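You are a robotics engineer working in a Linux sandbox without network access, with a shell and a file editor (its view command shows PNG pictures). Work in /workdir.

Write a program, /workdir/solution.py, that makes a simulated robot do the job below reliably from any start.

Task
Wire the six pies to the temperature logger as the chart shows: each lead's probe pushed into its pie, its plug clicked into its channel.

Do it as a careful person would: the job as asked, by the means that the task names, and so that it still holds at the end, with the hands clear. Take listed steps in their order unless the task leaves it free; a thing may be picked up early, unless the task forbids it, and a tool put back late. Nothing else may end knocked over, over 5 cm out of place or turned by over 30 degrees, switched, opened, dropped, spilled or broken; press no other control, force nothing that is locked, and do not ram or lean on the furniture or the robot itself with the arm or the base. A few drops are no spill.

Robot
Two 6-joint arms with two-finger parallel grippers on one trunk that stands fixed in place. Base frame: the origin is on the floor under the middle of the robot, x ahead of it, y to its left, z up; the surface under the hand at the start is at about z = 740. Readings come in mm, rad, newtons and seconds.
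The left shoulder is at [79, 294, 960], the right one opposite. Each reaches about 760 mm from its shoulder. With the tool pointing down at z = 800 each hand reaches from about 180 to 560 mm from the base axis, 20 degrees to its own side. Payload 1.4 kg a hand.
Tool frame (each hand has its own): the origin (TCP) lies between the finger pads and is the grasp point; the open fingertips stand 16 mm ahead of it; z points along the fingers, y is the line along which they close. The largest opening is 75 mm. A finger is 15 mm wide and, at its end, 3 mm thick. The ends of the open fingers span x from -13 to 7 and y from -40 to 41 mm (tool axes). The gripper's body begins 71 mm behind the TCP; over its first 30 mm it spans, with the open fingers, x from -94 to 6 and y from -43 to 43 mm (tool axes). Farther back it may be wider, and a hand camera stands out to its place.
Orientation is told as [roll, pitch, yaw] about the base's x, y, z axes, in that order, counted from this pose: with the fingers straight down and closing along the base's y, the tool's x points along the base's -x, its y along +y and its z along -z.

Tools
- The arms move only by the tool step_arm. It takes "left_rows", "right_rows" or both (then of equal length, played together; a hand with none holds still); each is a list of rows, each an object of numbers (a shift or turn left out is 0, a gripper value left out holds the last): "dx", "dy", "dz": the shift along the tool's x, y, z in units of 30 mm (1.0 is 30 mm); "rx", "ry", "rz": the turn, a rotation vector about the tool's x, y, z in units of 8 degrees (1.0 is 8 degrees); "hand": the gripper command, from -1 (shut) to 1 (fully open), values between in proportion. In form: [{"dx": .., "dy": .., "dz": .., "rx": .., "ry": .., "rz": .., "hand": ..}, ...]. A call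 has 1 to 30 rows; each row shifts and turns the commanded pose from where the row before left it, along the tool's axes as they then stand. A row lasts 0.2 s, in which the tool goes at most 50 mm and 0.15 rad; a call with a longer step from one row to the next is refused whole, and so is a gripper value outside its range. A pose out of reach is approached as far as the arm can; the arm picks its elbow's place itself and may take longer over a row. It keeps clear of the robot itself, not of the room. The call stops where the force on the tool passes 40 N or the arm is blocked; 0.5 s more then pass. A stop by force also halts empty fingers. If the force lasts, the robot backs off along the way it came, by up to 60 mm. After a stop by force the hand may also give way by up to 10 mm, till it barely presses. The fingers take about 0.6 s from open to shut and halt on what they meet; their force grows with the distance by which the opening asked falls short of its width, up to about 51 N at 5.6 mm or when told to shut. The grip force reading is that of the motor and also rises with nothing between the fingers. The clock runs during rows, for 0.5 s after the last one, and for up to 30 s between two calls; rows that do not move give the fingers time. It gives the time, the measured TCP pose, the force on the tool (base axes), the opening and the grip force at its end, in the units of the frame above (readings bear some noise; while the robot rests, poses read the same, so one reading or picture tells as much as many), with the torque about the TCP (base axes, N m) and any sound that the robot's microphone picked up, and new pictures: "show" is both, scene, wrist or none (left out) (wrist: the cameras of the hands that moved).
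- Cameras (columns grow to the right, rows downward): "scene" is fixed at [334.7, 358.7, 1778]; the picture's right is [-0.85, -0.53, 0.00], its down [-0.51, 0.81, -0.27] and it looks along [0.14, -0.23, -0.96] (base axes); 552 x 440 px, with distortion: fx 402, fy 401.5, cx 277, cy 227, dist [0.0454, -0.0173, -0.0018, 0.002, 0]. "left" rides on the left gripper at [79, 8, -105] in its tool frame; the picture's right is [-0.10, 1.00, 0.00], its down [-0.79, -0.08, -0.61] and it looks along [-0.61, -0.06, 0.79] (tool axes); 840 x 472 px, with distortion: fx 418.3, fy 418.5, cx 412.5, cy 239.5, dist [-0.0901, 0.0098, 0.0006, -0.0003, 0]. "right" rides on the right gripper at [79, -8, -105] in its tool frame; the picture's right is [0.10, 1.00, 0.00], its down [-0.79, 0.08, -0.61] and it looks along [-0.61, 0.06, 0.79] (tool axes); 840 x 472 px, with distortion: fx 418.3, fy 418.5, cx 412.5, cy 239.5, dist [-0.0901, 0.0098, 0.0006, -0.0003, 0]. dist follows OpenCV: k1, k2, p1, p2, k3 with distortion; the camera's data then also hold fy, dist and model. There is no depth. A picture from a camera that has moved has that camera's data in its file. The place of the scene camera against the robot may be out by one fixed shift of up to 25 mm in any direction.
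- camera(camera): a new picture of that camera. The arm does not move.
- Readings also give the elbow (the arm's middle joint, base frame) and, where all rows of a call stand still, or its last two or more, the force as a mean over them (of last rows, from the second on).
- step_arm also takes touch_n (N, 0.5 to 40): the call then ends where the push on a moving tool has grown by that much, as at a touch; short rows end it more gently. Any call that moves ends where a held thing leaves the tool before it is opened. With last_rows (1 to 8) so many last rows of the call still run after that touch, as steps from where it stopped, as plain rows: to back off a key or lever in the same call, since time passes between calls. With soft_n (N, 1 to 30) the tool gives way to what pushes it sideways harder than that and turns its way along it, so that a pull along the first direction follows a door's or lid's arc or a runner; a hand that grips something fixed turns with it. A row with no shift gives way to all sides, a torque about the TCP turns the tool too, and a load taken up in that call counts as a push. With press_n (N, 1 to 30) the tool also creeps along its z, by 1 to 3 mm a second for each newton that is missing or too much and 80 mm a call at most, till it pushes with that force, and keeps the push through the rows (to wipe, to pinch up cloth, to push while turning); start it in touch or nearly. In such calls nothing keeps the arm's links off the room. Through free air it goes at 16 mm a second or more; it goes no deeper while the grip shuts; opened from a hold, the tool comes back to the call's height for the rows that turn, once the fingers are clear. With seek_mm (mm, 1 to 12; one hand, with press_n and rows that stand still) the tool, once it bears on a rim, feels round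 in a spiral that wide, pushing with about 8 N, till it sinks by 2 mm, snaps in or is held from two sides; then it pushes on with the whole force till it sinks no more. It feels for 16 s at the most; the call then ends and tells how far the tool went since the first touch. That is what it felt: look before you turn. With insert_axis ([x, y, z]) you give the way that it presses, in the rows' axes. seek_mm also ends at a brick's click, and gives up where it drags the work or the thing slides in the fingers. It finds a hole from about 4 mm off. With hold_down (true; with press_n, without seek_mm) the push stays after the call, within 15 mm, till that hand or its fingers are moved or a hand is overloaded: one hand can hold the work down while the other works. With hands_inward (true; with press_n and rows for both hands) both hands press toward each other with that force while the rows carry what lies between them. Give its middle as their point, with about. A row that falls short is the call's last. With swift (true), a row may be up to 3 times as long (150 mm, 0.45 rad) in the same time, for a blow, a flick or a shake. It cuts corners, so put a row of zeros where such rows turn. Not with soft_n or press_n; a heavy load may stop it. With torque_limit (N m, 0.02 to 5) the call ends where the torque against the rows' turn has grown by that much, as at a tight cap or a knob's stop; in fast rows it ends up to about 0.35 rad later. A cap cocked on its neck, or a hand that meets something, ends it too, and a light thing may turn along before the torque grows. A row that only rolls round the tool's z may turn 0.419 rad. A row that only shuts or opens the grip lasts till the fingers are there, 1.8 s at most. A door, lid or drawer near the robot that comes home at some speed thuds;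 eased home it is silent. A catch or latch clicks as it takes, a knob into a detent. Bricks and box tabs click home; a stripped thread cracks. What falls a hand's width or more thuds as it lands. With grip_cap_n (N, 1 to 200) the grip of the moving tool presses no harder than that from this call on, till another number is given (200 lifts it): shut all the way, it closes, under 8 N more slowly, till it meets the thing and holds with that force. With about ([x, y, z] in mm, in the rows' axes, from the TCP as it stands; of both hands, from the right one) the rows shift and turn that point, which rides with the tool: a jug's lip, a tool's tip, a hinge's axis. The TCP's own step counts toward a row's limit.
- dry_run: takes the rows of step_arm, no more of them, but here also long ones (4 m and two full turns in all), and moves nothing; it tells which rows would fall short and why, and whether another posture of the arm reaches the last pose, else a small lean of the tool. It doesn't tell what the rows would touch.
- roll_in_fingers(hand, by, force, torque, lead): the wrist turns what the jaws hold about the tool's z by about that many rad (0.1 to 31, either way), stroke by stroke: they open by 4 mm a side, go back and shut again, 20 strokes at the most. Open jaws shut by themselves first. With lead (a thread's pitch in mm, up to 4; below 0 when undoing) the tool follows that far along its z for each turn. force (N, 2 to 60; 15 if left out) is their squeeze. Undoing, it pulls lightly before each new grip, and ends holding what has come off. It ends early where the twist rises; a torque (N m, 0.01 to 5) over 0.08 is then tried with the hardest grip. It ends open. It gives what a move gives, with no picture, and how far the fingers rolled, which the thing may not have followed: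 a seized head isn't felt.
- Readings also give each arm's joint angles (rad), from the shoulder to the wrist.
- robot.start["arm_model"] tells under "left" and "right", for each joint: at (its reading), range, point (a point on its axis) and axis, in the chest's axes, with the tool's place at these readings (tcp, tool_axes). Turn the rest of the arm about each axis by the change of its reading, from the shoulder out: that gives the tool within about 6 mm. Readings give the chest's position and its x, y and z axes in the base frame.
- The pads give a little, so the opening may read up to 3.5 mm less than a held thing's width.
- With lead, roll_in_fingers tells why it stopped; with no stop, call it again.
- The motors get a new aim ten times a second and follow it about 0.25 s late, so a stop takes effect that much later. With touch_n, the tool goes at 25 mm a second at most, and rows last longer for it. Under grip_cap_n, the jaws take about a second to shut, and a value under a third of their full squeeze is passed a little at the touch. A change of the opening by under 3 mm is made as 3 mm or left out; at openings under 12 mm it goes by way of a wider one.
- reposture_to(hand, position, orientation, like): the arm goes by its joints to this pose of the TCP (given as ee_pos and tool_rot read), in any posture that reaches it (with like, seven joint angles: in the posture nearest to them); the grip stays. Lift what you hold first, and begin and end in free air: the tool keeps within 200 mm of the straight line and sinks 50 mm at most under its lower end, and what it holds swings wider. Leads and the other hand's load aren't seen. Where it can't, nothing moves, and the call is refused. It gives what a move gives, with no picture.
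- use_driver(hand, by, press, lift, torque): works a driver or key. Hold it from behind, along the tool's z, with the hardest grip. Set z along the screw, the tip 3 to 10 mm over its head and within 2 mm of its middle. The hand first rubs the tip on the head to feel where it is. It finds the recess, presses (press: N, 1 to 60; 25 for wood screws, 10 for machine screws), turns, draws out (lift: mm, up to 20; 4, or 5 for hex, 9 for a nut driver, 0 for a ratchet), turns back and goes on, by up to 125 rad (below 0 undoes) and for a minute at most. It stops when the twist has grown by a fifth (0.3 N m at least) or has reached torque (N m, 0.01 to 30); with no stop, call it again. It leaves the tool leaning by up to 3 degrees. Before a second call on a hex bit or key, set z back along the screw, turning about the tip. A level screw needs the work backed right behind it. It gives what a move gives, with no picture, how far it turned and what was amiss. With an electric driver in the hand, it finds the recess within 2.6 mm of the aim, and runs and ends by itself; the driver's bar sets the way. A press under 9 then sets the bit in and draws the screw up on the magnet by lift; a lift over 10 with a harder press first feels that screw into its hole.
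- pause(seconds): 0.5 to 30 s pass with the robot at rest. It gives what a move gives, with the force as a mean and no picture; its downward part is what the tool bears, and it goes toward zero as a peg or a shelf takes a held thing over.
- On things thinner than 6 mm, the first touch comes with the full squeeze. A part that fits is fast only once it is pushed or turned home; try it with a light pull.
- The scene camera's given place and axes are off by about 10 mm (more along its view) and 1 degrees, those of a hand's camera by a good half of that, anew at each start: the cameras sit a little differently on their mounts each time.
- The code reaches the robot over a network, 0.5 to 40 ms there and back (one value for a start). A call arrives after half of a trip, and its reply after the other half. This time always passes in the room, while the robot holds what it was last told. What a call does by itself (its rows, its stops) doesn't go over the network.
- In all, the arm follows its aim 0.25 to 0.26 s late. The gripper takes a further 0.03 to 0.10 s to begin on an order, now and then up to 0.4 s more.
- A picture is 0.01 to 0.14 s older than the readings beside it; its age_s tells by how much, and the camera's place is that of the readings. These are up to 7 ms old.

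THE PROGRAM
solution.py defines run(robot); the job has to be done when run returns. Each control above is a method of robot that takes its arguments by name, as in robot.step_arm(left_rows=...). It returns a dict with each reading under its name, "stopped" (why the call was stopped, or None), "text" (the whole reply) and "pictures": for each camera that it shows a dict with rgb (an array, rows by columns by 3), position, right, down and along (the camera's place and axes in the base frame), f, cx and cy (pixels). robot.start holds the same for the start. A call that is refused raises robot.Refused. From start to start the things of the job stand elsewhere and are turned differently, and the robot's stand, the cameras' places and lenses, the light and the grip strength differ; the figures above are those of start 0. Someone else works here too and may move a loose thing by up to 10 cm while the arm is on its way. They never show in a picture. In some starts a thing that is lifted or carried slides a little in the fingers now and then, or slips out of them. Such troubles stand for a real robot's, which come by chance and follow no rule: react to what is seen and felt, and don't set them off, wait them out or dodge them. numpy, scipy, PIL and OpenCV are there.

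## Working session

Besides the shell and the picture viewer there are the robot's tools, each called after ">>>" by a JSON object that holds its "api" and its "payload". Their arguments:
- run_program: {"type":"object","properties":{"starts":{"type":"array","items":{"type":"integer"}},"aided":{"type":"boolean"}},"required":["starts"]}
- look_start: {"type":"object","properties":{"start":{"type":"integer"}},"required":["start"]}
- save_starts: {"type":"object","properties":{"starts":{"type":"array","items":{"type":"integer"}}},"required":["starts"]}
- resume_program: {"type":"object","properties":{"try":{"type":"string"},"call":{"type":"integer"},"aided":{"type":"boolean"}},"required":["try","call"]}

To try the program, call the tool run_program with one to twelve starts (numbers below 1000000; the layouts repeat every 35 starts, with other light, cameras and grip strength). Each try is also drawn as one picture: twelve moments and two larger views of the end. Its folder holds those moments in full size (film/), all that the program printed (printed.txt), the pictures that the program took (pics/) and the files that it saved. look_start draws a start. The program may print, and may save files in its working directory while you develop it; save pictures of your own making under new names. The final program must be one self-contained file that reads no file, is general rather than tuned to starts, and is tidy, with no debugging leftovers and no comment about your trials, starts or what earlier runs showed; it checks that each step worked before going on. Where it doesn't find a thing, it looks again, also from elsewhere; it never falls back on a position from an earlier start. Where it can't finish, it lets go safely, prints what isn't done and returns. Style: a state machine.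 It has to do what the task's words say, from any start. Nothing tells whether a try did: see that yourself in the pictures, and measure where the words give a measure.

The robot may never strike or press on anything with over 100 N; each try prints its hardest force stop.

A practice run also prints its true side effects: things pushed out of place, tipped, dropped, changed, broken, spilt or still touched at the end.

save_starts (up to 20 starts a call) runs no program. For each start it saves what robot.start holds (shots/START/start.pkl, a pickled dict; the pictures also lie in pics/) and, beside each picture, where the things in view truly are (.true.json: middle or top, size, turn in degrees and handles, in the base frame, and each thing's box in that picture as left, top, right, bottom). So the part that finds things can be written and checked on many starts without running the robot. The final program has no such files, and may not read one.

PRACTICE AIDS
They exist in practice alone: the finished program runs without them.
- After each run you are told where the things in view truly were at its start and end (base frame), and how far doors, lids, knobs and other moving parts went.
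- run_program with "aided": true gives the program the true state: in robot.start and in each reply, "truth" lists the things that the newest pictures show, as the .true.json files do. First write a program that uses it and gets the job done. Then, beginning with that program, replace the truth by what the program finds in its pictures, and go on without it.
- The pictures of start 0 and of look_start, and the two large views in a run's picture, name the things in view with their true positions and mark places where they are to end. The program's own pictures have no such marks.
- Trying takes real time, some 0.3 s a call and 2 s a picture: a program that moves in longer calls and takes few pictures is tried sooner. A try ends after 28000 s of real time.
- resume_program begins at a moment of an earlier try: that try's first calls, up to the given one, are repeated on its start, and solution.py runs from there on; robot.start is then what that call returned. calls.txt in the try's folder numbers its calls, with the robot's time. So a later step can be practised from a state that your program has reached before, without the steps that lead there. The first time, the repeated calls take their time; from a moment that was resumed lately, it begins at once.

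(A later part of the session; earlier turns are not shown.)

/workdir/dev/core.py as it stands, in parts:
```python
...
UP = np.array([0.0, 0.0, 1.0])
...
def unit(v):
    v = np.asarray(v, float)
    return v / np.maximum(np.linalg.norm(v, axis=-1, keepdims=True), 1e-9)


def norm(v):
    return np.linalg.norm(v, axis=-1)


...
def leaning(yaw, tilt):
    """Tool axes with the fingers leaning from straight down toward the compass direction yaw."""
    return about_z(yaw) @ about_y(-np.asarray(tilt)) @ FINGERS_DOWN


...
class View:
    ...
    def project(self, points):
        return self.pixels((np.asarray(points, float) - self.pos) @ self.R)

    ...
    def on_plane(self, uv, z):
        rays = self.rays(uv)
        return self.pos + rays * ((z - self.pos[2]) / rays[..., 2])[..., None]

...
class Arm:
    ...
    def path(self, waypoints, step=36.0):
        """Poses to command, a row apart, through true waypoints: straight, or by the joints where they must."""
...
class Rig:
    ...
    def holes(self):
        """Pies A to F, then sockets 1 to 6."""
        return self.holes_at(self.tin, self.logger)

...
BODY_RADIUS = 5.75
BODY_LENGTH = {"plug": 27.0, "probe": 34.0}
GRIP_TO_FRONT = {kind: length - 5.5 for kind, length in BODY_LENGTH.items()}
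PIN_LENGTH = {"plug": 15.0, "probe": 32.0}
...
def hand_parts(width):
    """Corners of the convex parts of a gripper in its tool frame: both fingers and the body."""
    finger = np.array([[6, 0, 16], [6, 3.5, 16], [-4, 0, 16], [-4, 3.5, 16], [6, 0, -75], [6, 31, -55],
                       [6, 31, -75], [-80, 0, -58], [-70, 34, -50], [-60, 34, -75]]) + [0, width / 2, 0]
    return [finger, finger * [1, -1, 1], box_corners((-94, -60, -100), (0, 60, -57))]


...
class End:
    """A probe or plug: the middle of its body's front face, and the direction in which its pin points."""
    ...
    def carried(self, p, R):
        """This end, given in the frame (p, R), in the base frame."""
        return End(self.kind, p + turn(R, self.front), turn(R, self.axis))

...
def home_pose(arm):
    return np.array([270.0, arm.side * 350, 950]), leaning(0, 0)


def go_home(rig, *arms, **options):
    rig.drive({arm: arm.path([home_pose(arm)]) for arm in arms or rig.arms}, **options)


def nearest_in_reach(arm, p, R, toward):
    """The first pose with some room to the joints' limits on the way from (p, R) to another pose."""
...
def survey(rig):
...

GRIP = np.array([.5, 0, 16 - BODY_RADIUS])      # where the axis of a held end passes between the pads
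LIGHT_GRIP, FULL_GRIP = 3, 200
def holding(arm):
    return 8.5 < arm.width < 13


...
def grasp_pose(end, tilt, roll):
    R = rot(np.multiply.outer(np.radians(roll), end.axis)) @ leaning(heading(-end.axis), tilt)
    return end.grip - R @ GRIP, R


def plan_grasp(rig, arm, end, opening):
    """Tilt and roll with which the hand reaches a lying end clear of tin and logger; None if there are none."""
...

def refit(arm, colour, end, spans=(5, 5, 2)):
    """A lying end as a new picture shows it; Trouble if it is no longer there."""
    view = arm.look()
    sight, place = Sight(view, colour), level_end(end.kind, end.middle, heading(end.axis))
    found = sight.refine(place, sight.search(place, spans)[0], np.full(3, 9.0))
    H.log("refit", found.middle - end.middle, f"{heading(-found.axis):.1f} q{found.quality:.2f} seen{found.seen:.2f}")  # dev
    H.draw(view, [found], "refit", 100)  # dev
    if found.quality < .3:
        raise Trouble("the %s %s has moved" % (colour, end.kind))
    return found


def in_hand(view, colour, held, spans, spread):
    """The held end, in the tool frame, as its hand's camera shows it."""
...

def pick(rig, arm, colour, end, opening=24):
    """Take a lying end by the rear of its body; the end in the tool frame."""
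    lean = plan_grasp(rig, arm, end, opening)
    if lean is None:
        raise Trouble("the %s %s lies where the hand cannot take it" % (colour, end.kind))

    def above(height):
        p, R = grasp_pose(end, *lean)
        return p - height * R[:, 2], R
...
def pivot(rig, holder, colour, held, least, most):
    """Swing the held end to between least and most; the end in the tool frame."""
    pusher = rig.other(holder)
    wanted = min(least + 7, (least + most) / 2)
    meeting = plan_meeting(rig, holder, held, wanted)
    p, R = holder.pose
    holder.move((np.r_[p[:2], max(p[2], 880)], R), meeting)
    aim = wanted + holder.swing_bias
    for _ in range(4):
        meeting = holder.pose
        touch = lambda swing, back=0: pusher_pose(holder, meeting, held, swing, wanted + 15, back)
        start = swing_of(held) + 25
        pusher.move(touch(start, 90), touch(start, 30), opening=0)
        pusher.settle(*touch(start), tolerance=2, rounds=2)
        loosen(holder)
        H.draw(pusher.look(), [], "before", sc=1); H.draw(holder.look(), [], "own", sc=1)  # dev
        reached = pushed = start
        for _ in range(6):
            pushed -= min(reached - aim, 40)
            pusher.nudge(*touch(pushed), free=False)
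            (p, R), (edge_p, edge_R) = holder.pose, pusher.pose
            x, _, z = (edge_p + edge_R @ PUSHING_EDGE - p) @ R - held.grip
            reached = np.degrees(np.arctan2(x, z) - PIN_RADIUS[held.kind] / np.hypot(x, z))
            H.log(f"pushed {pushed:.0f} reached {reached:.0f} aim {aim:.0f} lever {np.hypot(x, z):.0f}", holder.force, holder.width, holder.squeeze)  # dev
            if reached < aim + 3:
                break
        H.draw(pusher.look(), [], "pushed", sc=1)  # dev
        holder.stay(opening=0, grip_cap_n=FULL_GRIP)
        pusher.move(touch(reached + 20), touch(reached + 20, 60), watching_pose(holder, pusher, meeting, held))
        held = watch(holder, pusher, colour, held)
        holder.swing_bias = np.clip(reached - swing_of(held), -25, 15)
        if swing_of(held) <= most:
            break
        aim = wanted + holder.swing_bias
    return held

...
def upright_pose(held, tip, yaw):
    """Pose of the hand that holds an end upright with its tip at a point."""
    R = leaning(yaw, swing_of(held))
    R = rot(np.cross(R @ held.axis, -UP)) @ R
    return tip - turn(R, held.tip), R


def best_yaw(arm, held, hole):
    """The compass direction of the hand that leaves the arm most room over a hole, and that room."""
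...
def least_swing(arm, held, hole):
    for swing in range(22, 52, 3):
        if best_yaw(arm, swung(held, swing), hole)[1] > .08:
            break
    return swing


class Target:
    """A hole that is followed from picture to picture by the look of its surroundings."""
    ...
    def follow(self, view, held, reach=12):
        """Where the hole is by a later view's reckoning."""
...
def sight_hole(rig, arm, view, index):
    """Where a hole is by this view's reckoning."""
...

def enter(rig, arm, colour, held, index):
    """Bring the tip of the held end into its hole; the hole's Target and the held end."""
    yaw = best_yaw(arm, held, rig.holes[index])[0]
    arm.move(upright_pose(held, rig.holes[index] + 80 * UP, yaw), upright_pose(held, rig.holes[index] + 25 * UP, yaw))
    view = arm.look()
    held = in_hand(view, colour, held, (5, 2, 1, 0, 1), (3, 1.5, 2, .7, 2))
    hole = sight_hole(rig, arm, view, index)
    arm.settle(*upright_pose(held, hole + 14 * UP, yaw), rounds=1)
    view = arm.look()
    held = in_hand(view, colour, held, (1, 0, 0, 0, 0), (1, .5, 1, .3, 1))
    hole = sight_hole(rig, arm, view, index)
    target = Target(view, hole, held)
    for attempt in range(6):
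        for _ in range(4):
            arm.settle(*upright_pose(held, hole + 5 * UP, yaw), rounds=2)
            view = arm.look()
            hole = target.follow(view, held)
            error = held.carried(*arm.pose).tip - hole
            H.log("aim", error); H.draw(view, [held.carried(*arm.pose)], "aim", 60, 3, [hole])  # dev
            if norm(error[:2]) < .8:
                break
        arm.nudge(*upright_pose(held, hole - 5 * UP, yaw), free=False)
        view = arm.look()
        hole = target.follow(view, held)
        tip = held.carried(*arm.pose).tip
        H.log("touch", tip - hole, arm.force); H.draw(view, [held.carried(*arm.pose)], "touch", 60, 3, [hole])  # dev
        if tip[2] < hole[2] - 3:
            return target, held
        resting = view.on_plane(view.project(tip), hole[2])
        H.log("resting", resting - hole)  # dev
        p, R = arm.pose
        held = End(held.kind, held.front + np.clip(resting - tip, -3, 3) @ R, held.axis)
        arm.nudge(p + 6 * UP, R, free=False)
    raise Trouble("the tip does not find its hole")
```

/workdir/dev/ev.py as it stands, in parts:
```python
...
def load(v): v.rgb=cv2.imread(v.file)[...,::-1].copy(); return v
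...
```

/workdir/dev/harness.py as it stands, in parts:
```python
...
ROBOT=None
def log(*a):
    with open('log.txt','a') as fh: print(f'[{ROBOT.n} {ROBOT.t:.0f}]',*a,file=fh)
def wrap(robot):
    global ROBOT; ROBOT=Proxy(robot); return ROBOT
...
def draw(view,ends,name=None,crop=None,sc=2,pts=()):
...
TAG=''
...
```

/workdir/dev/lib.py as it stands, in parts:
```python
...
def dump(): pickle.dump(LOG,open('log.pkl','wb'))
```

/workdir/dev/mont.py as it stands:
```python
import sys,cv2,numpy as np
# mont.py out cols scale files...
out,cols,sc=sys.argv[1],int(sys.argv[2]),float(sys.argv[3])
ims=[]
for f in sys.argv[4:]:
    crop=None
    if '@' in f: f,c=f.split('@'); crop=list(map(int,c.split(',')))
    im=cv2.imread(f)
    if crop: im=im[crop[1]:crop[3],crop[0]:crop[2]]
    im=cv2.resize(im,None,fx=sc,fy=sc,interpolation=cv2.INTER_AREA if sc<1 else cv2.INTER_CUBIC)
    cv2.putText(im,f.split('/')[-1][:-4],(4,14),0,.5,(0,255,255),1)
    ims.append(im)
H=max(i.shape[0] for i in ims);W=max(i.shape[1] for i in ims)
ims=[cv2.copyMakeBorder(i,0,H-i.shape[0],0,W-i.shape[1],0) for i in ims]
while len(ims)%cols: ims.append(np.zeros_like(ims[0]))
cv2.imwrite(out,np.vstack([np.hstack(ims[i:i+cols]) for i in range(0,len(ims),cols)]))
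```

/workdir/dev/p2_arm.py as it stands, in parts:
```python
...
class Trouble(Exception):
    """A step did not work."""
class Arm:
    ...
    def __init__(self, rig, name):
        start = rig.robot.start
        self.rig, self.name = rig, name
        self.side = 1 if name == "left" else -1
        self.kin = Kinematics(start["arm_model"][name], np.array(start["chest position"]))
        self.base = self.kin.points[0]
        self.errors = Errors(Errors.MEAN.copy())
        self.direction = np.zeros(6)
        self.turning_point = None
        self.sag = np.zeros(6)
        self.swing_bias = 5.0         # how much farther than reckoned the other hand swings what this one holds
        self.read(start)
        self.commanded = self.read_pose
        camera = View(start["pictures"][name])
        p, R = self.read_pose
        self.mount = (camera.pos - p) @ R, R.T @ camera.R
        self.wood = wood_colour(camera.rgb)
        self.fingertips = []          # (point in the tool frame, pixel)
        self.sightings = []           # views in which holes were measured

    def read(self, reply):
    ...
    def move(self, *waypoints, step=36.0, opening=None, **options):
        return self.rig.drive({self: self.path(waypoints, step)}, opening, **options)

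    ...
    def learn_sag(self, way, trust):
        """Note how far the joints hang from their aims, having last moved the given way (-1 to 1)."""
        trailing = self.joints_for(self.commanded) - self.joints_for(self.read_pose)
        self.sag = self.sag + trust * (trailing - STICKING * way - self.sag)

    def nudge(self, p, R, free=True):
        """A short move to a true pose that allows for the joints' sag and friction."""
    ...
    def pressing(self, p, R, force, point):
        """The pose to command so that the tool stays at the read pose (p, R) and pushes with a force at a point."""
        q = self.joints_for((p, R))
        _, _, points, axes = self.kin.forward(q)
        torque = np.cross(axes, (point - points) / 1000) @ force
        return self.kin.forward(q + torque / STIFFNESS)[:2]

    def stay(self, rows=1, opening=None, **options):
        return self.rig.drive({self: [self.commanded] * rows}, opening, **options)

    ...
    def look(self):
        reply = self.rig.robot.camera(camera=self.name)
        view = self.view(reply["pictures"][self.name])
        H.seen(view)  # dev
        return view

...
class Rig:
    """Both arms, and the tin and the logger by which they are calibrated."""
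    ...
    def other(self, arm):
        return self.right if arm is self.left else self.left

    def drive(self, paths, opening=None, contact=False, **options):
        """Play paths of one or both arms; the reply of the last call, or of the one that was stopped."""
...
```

View /tmp/m.png

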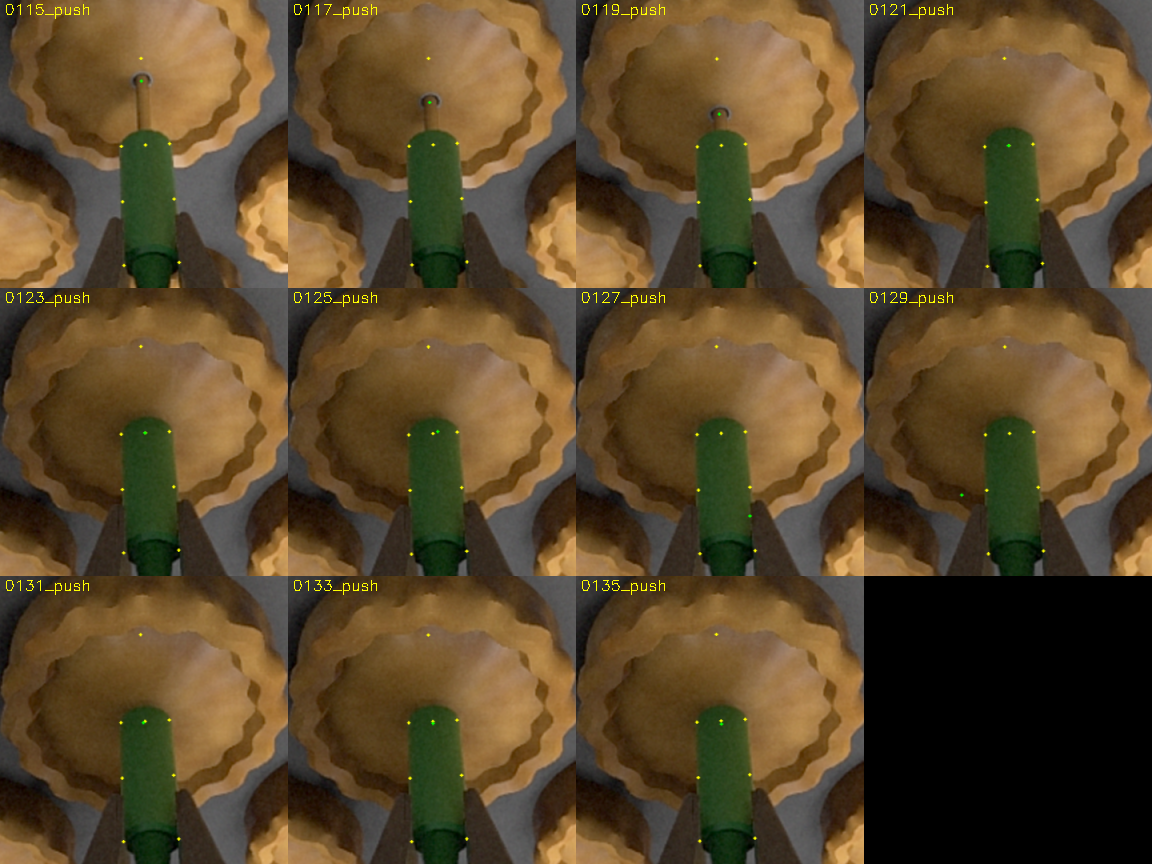

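View /workdir/runs/016_start1/film.png

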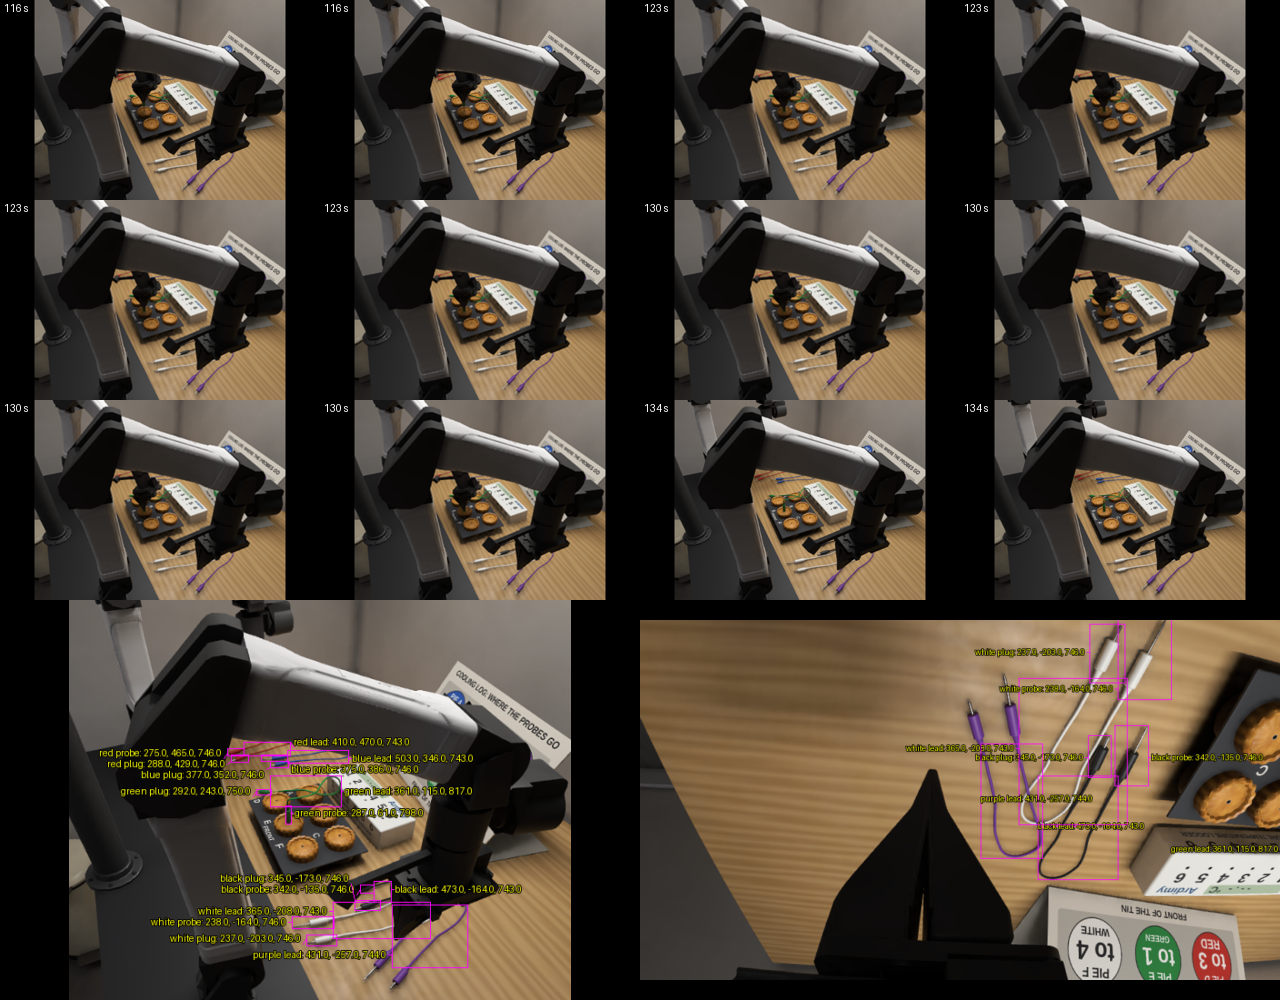

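```bash
cd /workdir && ls runs/014_start0/dbg | tr '\n' ' '; python3 dev/mont.py /tmp/m.png 3 0.6 runs/014_start1/dbg/0086_before.png runs/014_start1/dbg/0091_pushed.png runs/014_start1/dbg/0087_own.png $(ls runs/014_start0/dbg/*before.png | head -1) $(ls runs/014_start0/dbg/*pushed.png | head -1) $(ls runs/014_start0/dbg/*own.png | head -1); grep -n "watch\|pushed\|meeting\|least" runs/014_start0/log.txt
```

```text
0065_ends.png 0067_ends.png 0069_refit.png 0071_refit.png 0075_hand.png 0078_hand.png 0084_before.png 0085_own.png 0089_pushed.png 0092_watch.png 0097_before.png 0098_own.png 0101_pushed.png 0104_watch.png 15:[78 74] least 25
16:[78 74] meeting [-30. 130.  35.  20.] room 0.43
20:[86 87] pushed 78 reached 94 aim 37 lever 34 [ 2.5  0.1 -0.4] 11.5 5.3
22:[87 89] pushed 38 reached 57 aim 37 lever 32 [ 1.4  0.4 -0.2] 11.5 5.3
24:[88 90] pushed 17 reached 39 aim 37 lever 32 [ 1.6  0.1 -0.2] 11.5 5.0
25:[92 95] watch [-0.4  0.   0.5] swing 42.5 q0.98 seen1.00
29:[99 104] pushed 29 reached 41 aim 29 lever 30 [ 0.5  0.  -1.4] 11.5 4.2
31:[100 106] pushed 17 reached 27 aim 29 lever 31 [ 0.6 -0.5 -1.5] 11.5 4.8
32:[104 110] watch [-2.4  0.   0.2] swing 25.8 q0.96 seen1.00
```

View /tmp/m.png

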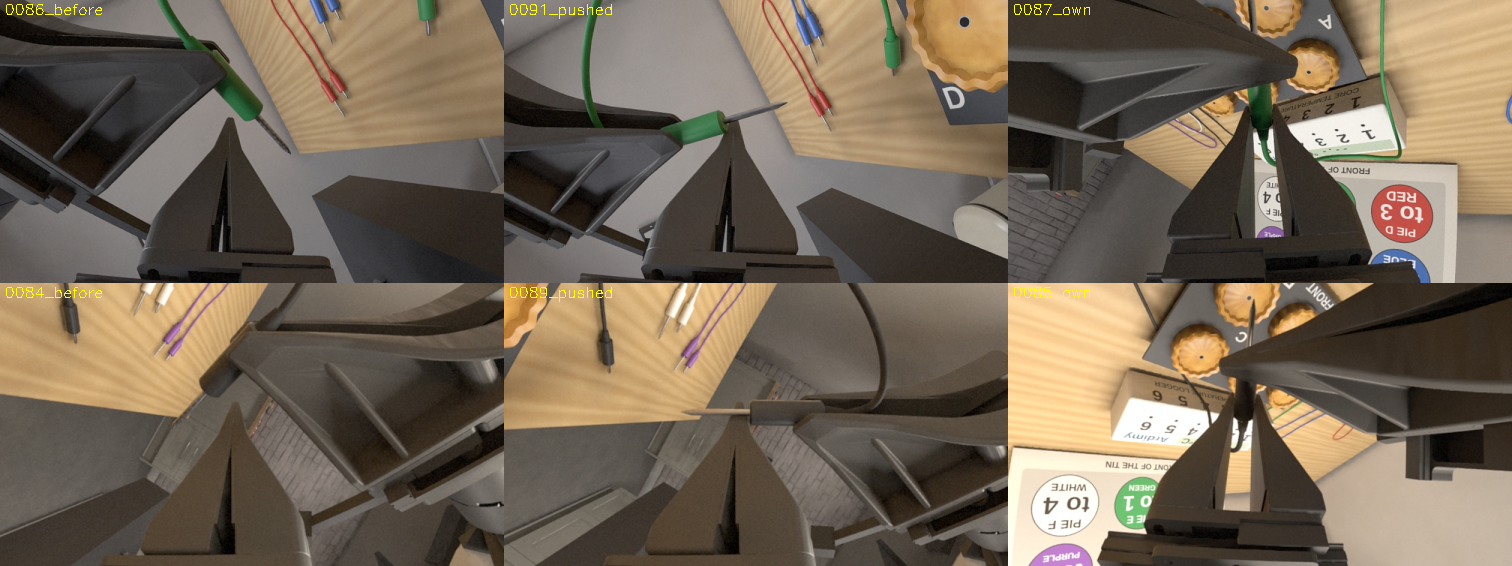

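```bash
cd /workdir && cat > /tmp/ls.py <<'E'
import sys; sys.path.insert(0,'/workdir/dev')
from core import *
import pickle,glob
CH=[('blue',0,4,1),('black',1,1,-1),('purple',2,5,-1),('red',3,2,1),('green',4,0,1),('white',5,3,-1)]
for f in sorted(glob.glob('/workdir/runs/01[34]_start*/ck/*survey.pkl')):
    rig=pickle.load(open(f,'rb')); out=[]
    for c,p,s,side in CH:
        arm=rig.left if side>0 else rig.right
        r=[]
        for kind,i in (('plug',6+s),('probe',p)):
            held=End(kind,GRIP+GRIP_TO_FRONT[kind]*np.array([1.,0,0]),np.array([1.,0,0]))
            r.append(least_swing(arm,held,rig.holes[i]))
        out.append(f'{c} {r}')
    print(f.split('/')[3],rig.tin,rig.logger,*out)
E
python3 /tmp/ls.py; grep "in hand\|gripped\|refit" runs/014_start[01]/log.txt | cut -c1-150
```

```text
013_start2 [282.  -27.4   3.1] [420.4 -34.2   0.5] blue [22, 22] black [22, 22] purple [22, 22] red [22, 22] green [22, 22] white [22, 22]
013_start3 [308.5 -29.6  -0.5] [457.5 -26.8  -2. ] blue [22, 22] black [22, 22] purple [22, 22] red [22, 22] green [22, 22] white [22, 22]
013_start4 [314.8  14.7   2.1] [459.2  36.3   5.9] blue [22, 22] black [22, 22] purple [22, 22] red [22, 22] green [22, 22] white [22, 22]
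013_start5 [373.7 -14.6  -5.5] [512.4 -35.8  -1.1] blue [31, 22] black [22, 22] purple [22, 22] red [22, 22] green [22, 22] white [22, 22]
013_start6 [448.8 100.7   1.8] [592.1 120.3   1.6] blue [28, 22] black [49, 31] purple [40, 22] red [22, 22] green [22, 22] white [49, 22]
013_start7 [387.5  75.4   1.2] [524.1  93.9   2.3] blue [22, 22] black [43, 22] purple [25, 22] red [22, 22] green [22, 22] white [31, 22]
013_start8 [323.   56.8  -4.1] [471.4  44.6  -6. ] blue [22, 22] black [28, 22] purple [22, 22] red [22, 22] green [22, 22] white [22, 22]
013_start9 [387.8  29.1  -3.8] [529.1  26.2   1.8] blue [25, 22] black [31, 22] purple [22, 22] red [22, 22] green [22, 22] white [25, 22]
014_start0 [432.8  92.   -3.6] [577.7  83.6   1.3] blue [28, 22] black [49, 25] purple [31, 22] red [22, 22] green [22, 22] white [40, 22]
014_start1 [317.4  68.9  -1.3] [460.6  84.1   1.7] blue [22, 22] black [31, 22] purple [22, 22] red [22, 22] green [22, 22] white [22, 22]
runs/014_start0/log.txt:[69 66] refit [0.6 0.9 0. ] -11.1 q0.79 seen1.00
runs/014_start0/log.txt:[71 68] refit [-3.1  2.   0. ] -10.6 q0.77 seen1.00
runs/014_start0/log.txt:[75 71] in hand [-2.2 -0.3 10.9] [100.    0.6  -1. ] q0.82 seen1.00 w24.0
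runs/014_start0/log.txt:[76 72] gripped 10.9 [-0.  -0.6 -0.9]
runs/014_start0/log.txt:[78 74] in hand [-2.9  0.2 12.2] [99.9 -0.3 -4.5] q0.79 seen0.84 w10.6
runs/014_start1/log.txt:[71 69] refit [1.3 0.8 0. ] 15.5 q0.83 seen1.00
runs/014_start1/log.txt:[73 70] refit [0.8 2.1 0. ] 15.0 q0.80 seen0.98
runs/014_start1/log.txt:[77 74] in hand [ 2.4  0.6 10.2] [100.   -1.2  -0.1] q0.79 seen0.97 w24.1
runs/014_start1/log.txt:[78 75] gripped 11.2 [ 1.3 -0.7  0.9]
runs/014_start1/log.txt:[80 77] in hand [ 1.8 -0.2 11.4] [99.9  0.9 -4.5] q0.74 seen0.81 w10.4
runs/014_start1/log.txt:[97 104] in hand [ 0.8 -0.2 13.4] [32.7 -0.3 94.5] q0.81 seen0.77 w10.4
runs/014_start1/log.txt:[99 106] in hand [ 0.8 -0.3 13.2] [33.2 -0.3 94.3] q0.82 seen0.76 w10.4
```

```bash
cd /workdir && cat > /tmp/lay.py <<'E'
import json,glob
for k in range(35):
    T={}
    for f in glob.glob(f'/workdir/shots/{k}/**/*.true.json',recursive=True):
        d=json.load(open(f)); d=d if isinstance(d,list) else d.get('things',d)
        for t in d: T[t['name']]=t
    g=lambda n:(T[n]['centre'][:2] if n in T else None)
    print(k,[ (n,g(n)) for n in T if 'tin' in n or 'logger' in n],g('black plug'),g('blue plug'),g('red probe'))
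E
python3 /tmp/lay.py | sed "s/\.0//g; s/temperature //" | cut -c1-150
```

```text
0 [] [370, -151] [485, 353] [405, 489]
1 [] [345, -173] [378, 345] [275, 465]
2 [] [283, -269] [370, 269] [400, 395]
3 [] [451, -239] [423, 250] [332, 412]
4 [] [443, -227] [430, 314] [253, 422]
5 [] [454, -243] [373, 264] [450, 402]
6 [] [495, -125] [461, 417] [350, 519]
7 [] [303, -175] [433, 354] [288, 470]
8 [] [400, -144] [296, 354] [382, 555]
9 [] [395, -221] [434, 319] [330, 446]
10 [] [353, -123] [465, 404] [297, 533]
11 [] [416, -236] [315, 307] [317, 476]
12 [] [553, -211] [358, 313] [359, 439]
13 [] [322, -111] [383, 414] [250, 527]
14 [] [379, -283] [337, 188] [414, 399]
15 [] [447, -243] [293, 305] [424, 418]
16 [] [365, -240] [379, 290] [393, 397]
17 [] [314, -176] [343, 331] [329, 451]
18 [] [288, -314] [353, 203] [318, 366]
19 [] [268, -222] [275, 313] [267, 433]
20 [] [414, -210] [313, 300] [290, 437]
21 [] [470, -224] [467, 317] [337, 448]
22 [] [340, -280] [229, 238] [372, 398]
23 [] [252, -136] [374, 361] [362, 509]
24 [] [354, -294] [396, 210] [377, 356]
25 [] [381, -247] [348, 250] [276, 397]
26 [] [338, -282] [322, 256] [369, 392]
27 [] [337, -267] [284, 253] [371, 408]
28 [] [317, -153] [425, 355] [405, 484]
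29 [] [329, -180] [313, 308] [299, 439]
30 [] [397, -311] [448, 198] [490, 402]
31 [] [327, -222] [322, 244] [325, 382]
32 [] [289, -201] [398, 310] [369, 424]
33 [] [357, -198] [388, 317] [468, 424]
34 [] [472, -129] [480, 408] [418, 547]
```

```bash
cd /workdir && python3 - <<'E'
import re
def sub(f,a,b):
    s=open(f).read(); assert s.count(a)==1,(f,a,s.count(a)); open(f,'w').write(s.replace(a,b))
sub('dev/p2_arm.py','''        self.sag = self.sag + trust''','''        H.record("trail", (self.name, self.q, trailing, way, trust, self.force))  # dev
        self.sag = self.sag + trust''')
s=open('dev/p5_pick.py').read()
i=s.index('def pick(')
s=s[:i]+'''def pick(rig, arm, colour, end, opening=22):
    """Take a lying end by the rear of its body; the end in the tool frame."""
    lean = plan_grasp(rig, arm, end, opening)
    if lean is None:
        raise Trouble("the %s %s lies where the hand cannot take it" % (colour, end.kind))

    def above(height):
        p, R = grasp_pose(end, *lean)
        return p - height * R[:, 2], R

    p, R = above(50)
    arm.move((p + 12 * end.axis, R), opening=opening)
    end = refit(arm.look(), colour, end, (7, 7, 2))
    arm.move(above(12), step=15)
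    end = refit(arm.look(), colour, end, (3, 3, 1))
    for _ in range(3):
        for depth in range(-3, 14, 3):
            p, R = above(-depth)
            arm.nudge(p, R, free=depth < 0)
            if depth >= 0 and arm.pose[0][2] - p[2] > 2 and arm.force[2] > 1.5:
                break
        p, R = arm.pose
        view = arm.look()
        table = np.min(hand_parts(arm.width)[0] @ R[2] + p[2], initial=np.min(hand_parts(arm.width)[1] @ R[2] + p[2]))
        middle = view.on_plane(view.project(end.middle), table + BODY_RADIUS)
        end = refit(view, colour, End(end.kind, end.front + middle - end.middle, end.axis), (4, 4, 1))
        miss = (end.grip - p) @ R - GRIP
        H.log("at table", miss, f"table {table:.1f}")  # dev
        if abs(miss[0]) < 1.5 and abs(miss[1]) < 2.5:
            break
        arm.nudge(*above(8), free=False)
    arm.stay(opening=0, grip_cap_n=FULL_GRIP)
    H.log("gripped", arm.width, p - above(0)[0])  # dev
    if not holding(arm):
        raise Trouble("the fingers did not close on the %s %s alone" % (colour, end.kind))
    arm.move(above(20), (p + 90 * UP, R), step=20)
    axis = unit(end.axis @ R * [1, 0, 1])
    held = End(end.kind, GRIP + GRIP_TO_FRONT[end.kind] * axis, axis)
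    return in_hand(arm.look(), colour, held, (6, 0, 1, 0, 1), (9, .7, 2, .5, 2))
'''
s=s.replace('''def refit(arm, colour, end, spans=(5, 5, 2)):
    """A lying end as a new picture shows it; Trouble if it is no longer there."""
    view = arm.look()
''','''def refit(view, colour, end, spans):
    """A lying end as a new picture shows it; Trouble if it is no longer there."""
''')
open('dev/p5_pick.py','w').write(s)
sub('dev/p3_ends.py','length - 5.5 for','length - 6 for')
sub('dev/p5_pick.py','GRIP = np.array([.5,','GRIP = np.array([0,')
sub('dev/p2_arm.py','self.swing_bias = 5.0 ','self.swing_bias = 12.0')
sub('dev/p6_pivot.py','''    wanted = min(least + 7, (least + most) / 2)
''','''    wanted = min(least + 9, (least + most) / 2)
''')
s=open('dev/p6_pivot.py').read()
s=s.replace('''        H.draw(pusher.look(), [], "before", sc=1); H.draw(holder.look(), [], "own", sc=1)  # dev\n''','').replace('''        H.draw(pusher.look(), [], "pushed", sc=1)  # dev\n''','')
open('dev/p6_pivot.py','w').write(s)

s=open('dev/p7_insert.py').read()
i=s.index('def enter(')
s=s[:i]+'''def enter(rig, arm, colour, held, index):
    """Bring the tip of the held end into its hole; the hole's Target and the held end."""
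    hole = rig.holes[index]
    yaw = best_yaw(arm, held, hole)[0]
    over = lambda height: upright_pose(held, hole + height * UP, yaw)
    R = leaning(yaw, 60)
    arm.move(nearest_in_reach(arm, *over(85), (hole + 85 * UP - R @ held.tip, R)), over(25))
    view = arm.look()
    held = in_hand(view, colour, held, (5, 2, 1, 0, 1), (3, 1.5, 2, .7, 2))
    hole = sight_hole(rig, arm, view, index)
    arm.nudge(*over(14))
    view = arm.look()
    held = in_hand(view, colour, held, (1, 0, 0, 0, 0), (1, .5, 1, .3, 1))
    hole = sight_hole(rig, arm, view, index)
    target = Target(view, hole, held)
    for attempt in range(8):
        arm.nudge(*over(4))
        view = arm.look()
        hole = target.follow(view, held)
        error = held.carried(*arm.pose).tip - hole
        H.log("aim", error); H.draw(view, [held.carried(*arm.pose)], "aim", 60, 3, [hole])  # dev
        if norm(error[:2]) < 1.5 + .3 * attempt:
            for depth in (3, 6):
                arm.nudge(*over(-depth), free=False)
                if held.carried(*arm.pose).tip[2] > hole[2] - depth + 2:
                    break
            view = arm.look()
            hole = target.follow(view, held)
            tip = held.carried(*arm.pose).tip
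            H.log("touch", tip - hole, arm.force); H.draw(view, [held.carried(*arm.pose)], "touch", 60, 3, [hole])  # dev
            if tip[2] < hole[2] - 3.5:
                return target, held
            resting = view.on_plane(view.project(tip), hole[2])
            H.log("resting", resting - hole)  # dev
            held = End(held.kind, held.front + np.clip(resting - tip, -3, 3) @ arm.pose[1], held.axis)
        arm.nudge(*over(14), free=False)
    raise Trouble("the tip does not find its hole")


def push_home(rig, arm, held):
    """Push an entered end straight down, harder and harder, until it snaps in; whether it did."""
    p, R = arm.read_pose

    def press(force, ahead):
        level = np.r_[p[:2], arm.read_pose[0][2]]
        pose = arm.pressing(level - ahead * UP, R, -force * UP, level + R @ held.tip)
        reply = rig.drive({arm: [pose] * 3}, contact=True)
        H.log("press", force, arm.read_pose[0] - p, arm.force, reply["stopped"], "snap" in reply["text"])  # dev
        return reply

    if held.kind == "probe":
        arm.nudge(arm.pose[0] - 13 * UP, arm.pose[1], free=False)
    for force in range(6, 36, 4):
        reply = press(force, 2)
        snapped = "snap" in reply["text"]
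        if snapped or reply["stopped"]:
            break
    if force > 16:
        press(force / 2, 0)
    press(4, 0)
    press(0, 0)
    return snapped


def withdraw(rig, arm):
    """Open the fingers and draw them back from what stands between them."""
    arm.stay(2, opening=22)
    p, R = arm.pose
    back = -unit(R[:, 2] * [1, 1, 0])
    p = p - 18 * R[:, 2]
    arm.move((p, R), (p + 40 * back + 20 * UP, R), step=15)
    return p + 60 * back + 90 * UP, R
'''
open('dev/p7_insert.py','w').write(s)

open('dev/p8_job.py','w').write('''

# ---------------------------------------------------------------- the job

# The chart: each lead's colour, its pie and its channel, and the side on which it lies.
CHART = {"blue": ("A", 5, "left"), "black": ("B", 2, "right"), "purple": ("C", 6, "right"),
         "red": ("D", 3, "left"), "green": ("E", 1, "left"), "white": ("F", 4, "right")}

# The hand's camera rides low over what is nearer to the robot, so the far holes come first.
ORDER = ([(colour, "plug") for colour in ("green", "purple", "red", "white", "black", "blue")]
         + [(colour, "probe") for colour in ("blue", "purple", "black", "green", "red", "white")])


class Task:
    """One end to be put into its hole."""

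    def __init__(self, colour, kind):
        self.colour, self.kind = colour, kind
        pie, channel, self.side = CHART[colour]
        self.hole = "ABCDEF".index(pie) if kind == "probe" else 5 + channel
        self.done, self.failures = False, 0

    def __str__(self):
        return "the %s %s" % (self.colour, self.kind)


class Job:
    """The state machine. Each state is a method that returns the name of the next one."""

    def __init__(self, robot):
        self.rig = Rig(robot)
        self.tasks = [Task(*end) for end in ORDER]
        self.state = "survey"
        self.task = self.arm = self.end = self.held = self.target = None

    def run(self):
        while self.state:
            H.state(self)  # dev
            try:
                self.state = getattr(self, self.state)()
            except Trouble as trouble:
                print("%s: %s" % (self.state, trouble))
                H.log("TROUBLE", trouble)  # dev
                self.state = "recover"

    def survey(self):
        survey(self.rig)
        return "choose"

    def choose(self):
        waiting = [task for task in self.tasks if not task.done and task.failures < 2]
        if not waiting:
            return "finish"
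        self.task = min(waiting, key=lambda task: (task.kind == "probe", task.failures))
        self.arm = getattr(self.rig, self.task.side)
        return "seek"

    def seek(self):
        self.end = seek(self.rig, self.arm, self.task.colour, self.task.kind)
        return "pick"

    def pick(self):
        self.held = pick(self.rig, self.arm, self.task.colour, self.end)
        return "swing"

    def swing(self):
        least = least_swing(self.arm, self.held, self.rig.holes[self.task.hole])
        self.held = pivot(self.rig, self.arm, self.task.colour, self.held, least, max(least + 8, 44))
        go_home(self.rig, self.rig.other(self.arm))
        return "enter"

    def enter(self):
        self.target, self.held = enter(self.rig, self.arm, self.task.colour, self.held, self.task.hole)
        return "push"

    def push(self):
        if not push_home(self.rig, self.arm, self.held):
            raise Trouble("%s does not snap in" % self.task)
        return "release"

    def release(self):
        self.task.done = True
        clear = withdraw(self.rig, self.arm)
        H.draw(self.arm.look(), [], "left", sc=1)  # dev
        self.arm.move(nearest_in_reach(self.arm, *clear, home_pose(self.arm)), home_pose(self.arm))
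        return "choose"

    def recover(self):
        self.task.failures += 1
        arm = self.arm
        H.draw(arm.look(), [], "trouble", sc=1)  # dev
        arm.stay(2, opening=30)
        p, R = arm.pose
        arm.move(nearest_in_reach(arm, np.r_[p[:2], max(p[2], 900)], R, home_pose(arm)))
        go_home(self.rig)
        return "choose"

    def finish(self):
        for task in self.tasks:
            if not task.done:
                print("not done: %s" % task)


def run(robot):
    robot = H.wrap(robot)  # dev
    Job(robot).run()
''')
open('dev/harness.py','a').write('''
def record(name,item):
    with open(name+'.pkl','ab') as fh: pickle.dump((ROBOT.n,item),fh)
def records(path):
    with open(path,'rb') as fh:
        while True:
            try: yield pickle.load(fh)
            except EOFError: return
STOP=None
def state(job):
    global TAG
    t=job.task; TAG=f"{t.colour}_{t.kind}_{job.state}" if t and job.state!='choose' else job.state
    log('STATE',TAG)
    if job.state!='survey':
        for a in job.rig.arms:
            for v in a.sightings: v.rgb=np.zeros((1,1,3),np.uint8)
        os.makedirs('ck',exist_ok=True); pickle.dump(job,open(f'ck/{ROBOT.n}_{TAG}.pkl','wb'))
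    if STOP and STOP(job): job.state='finish'
''')
E
python3 dev/build.py && cat > solution.py <<'E'
import sys; sys.path.insert(0,'/workdir/dev')
from core import *
import harness as H
H.STOP=lambda job: job.state=='seek' and job.task.kind=='probe'
E
```

```text
(no output)
```

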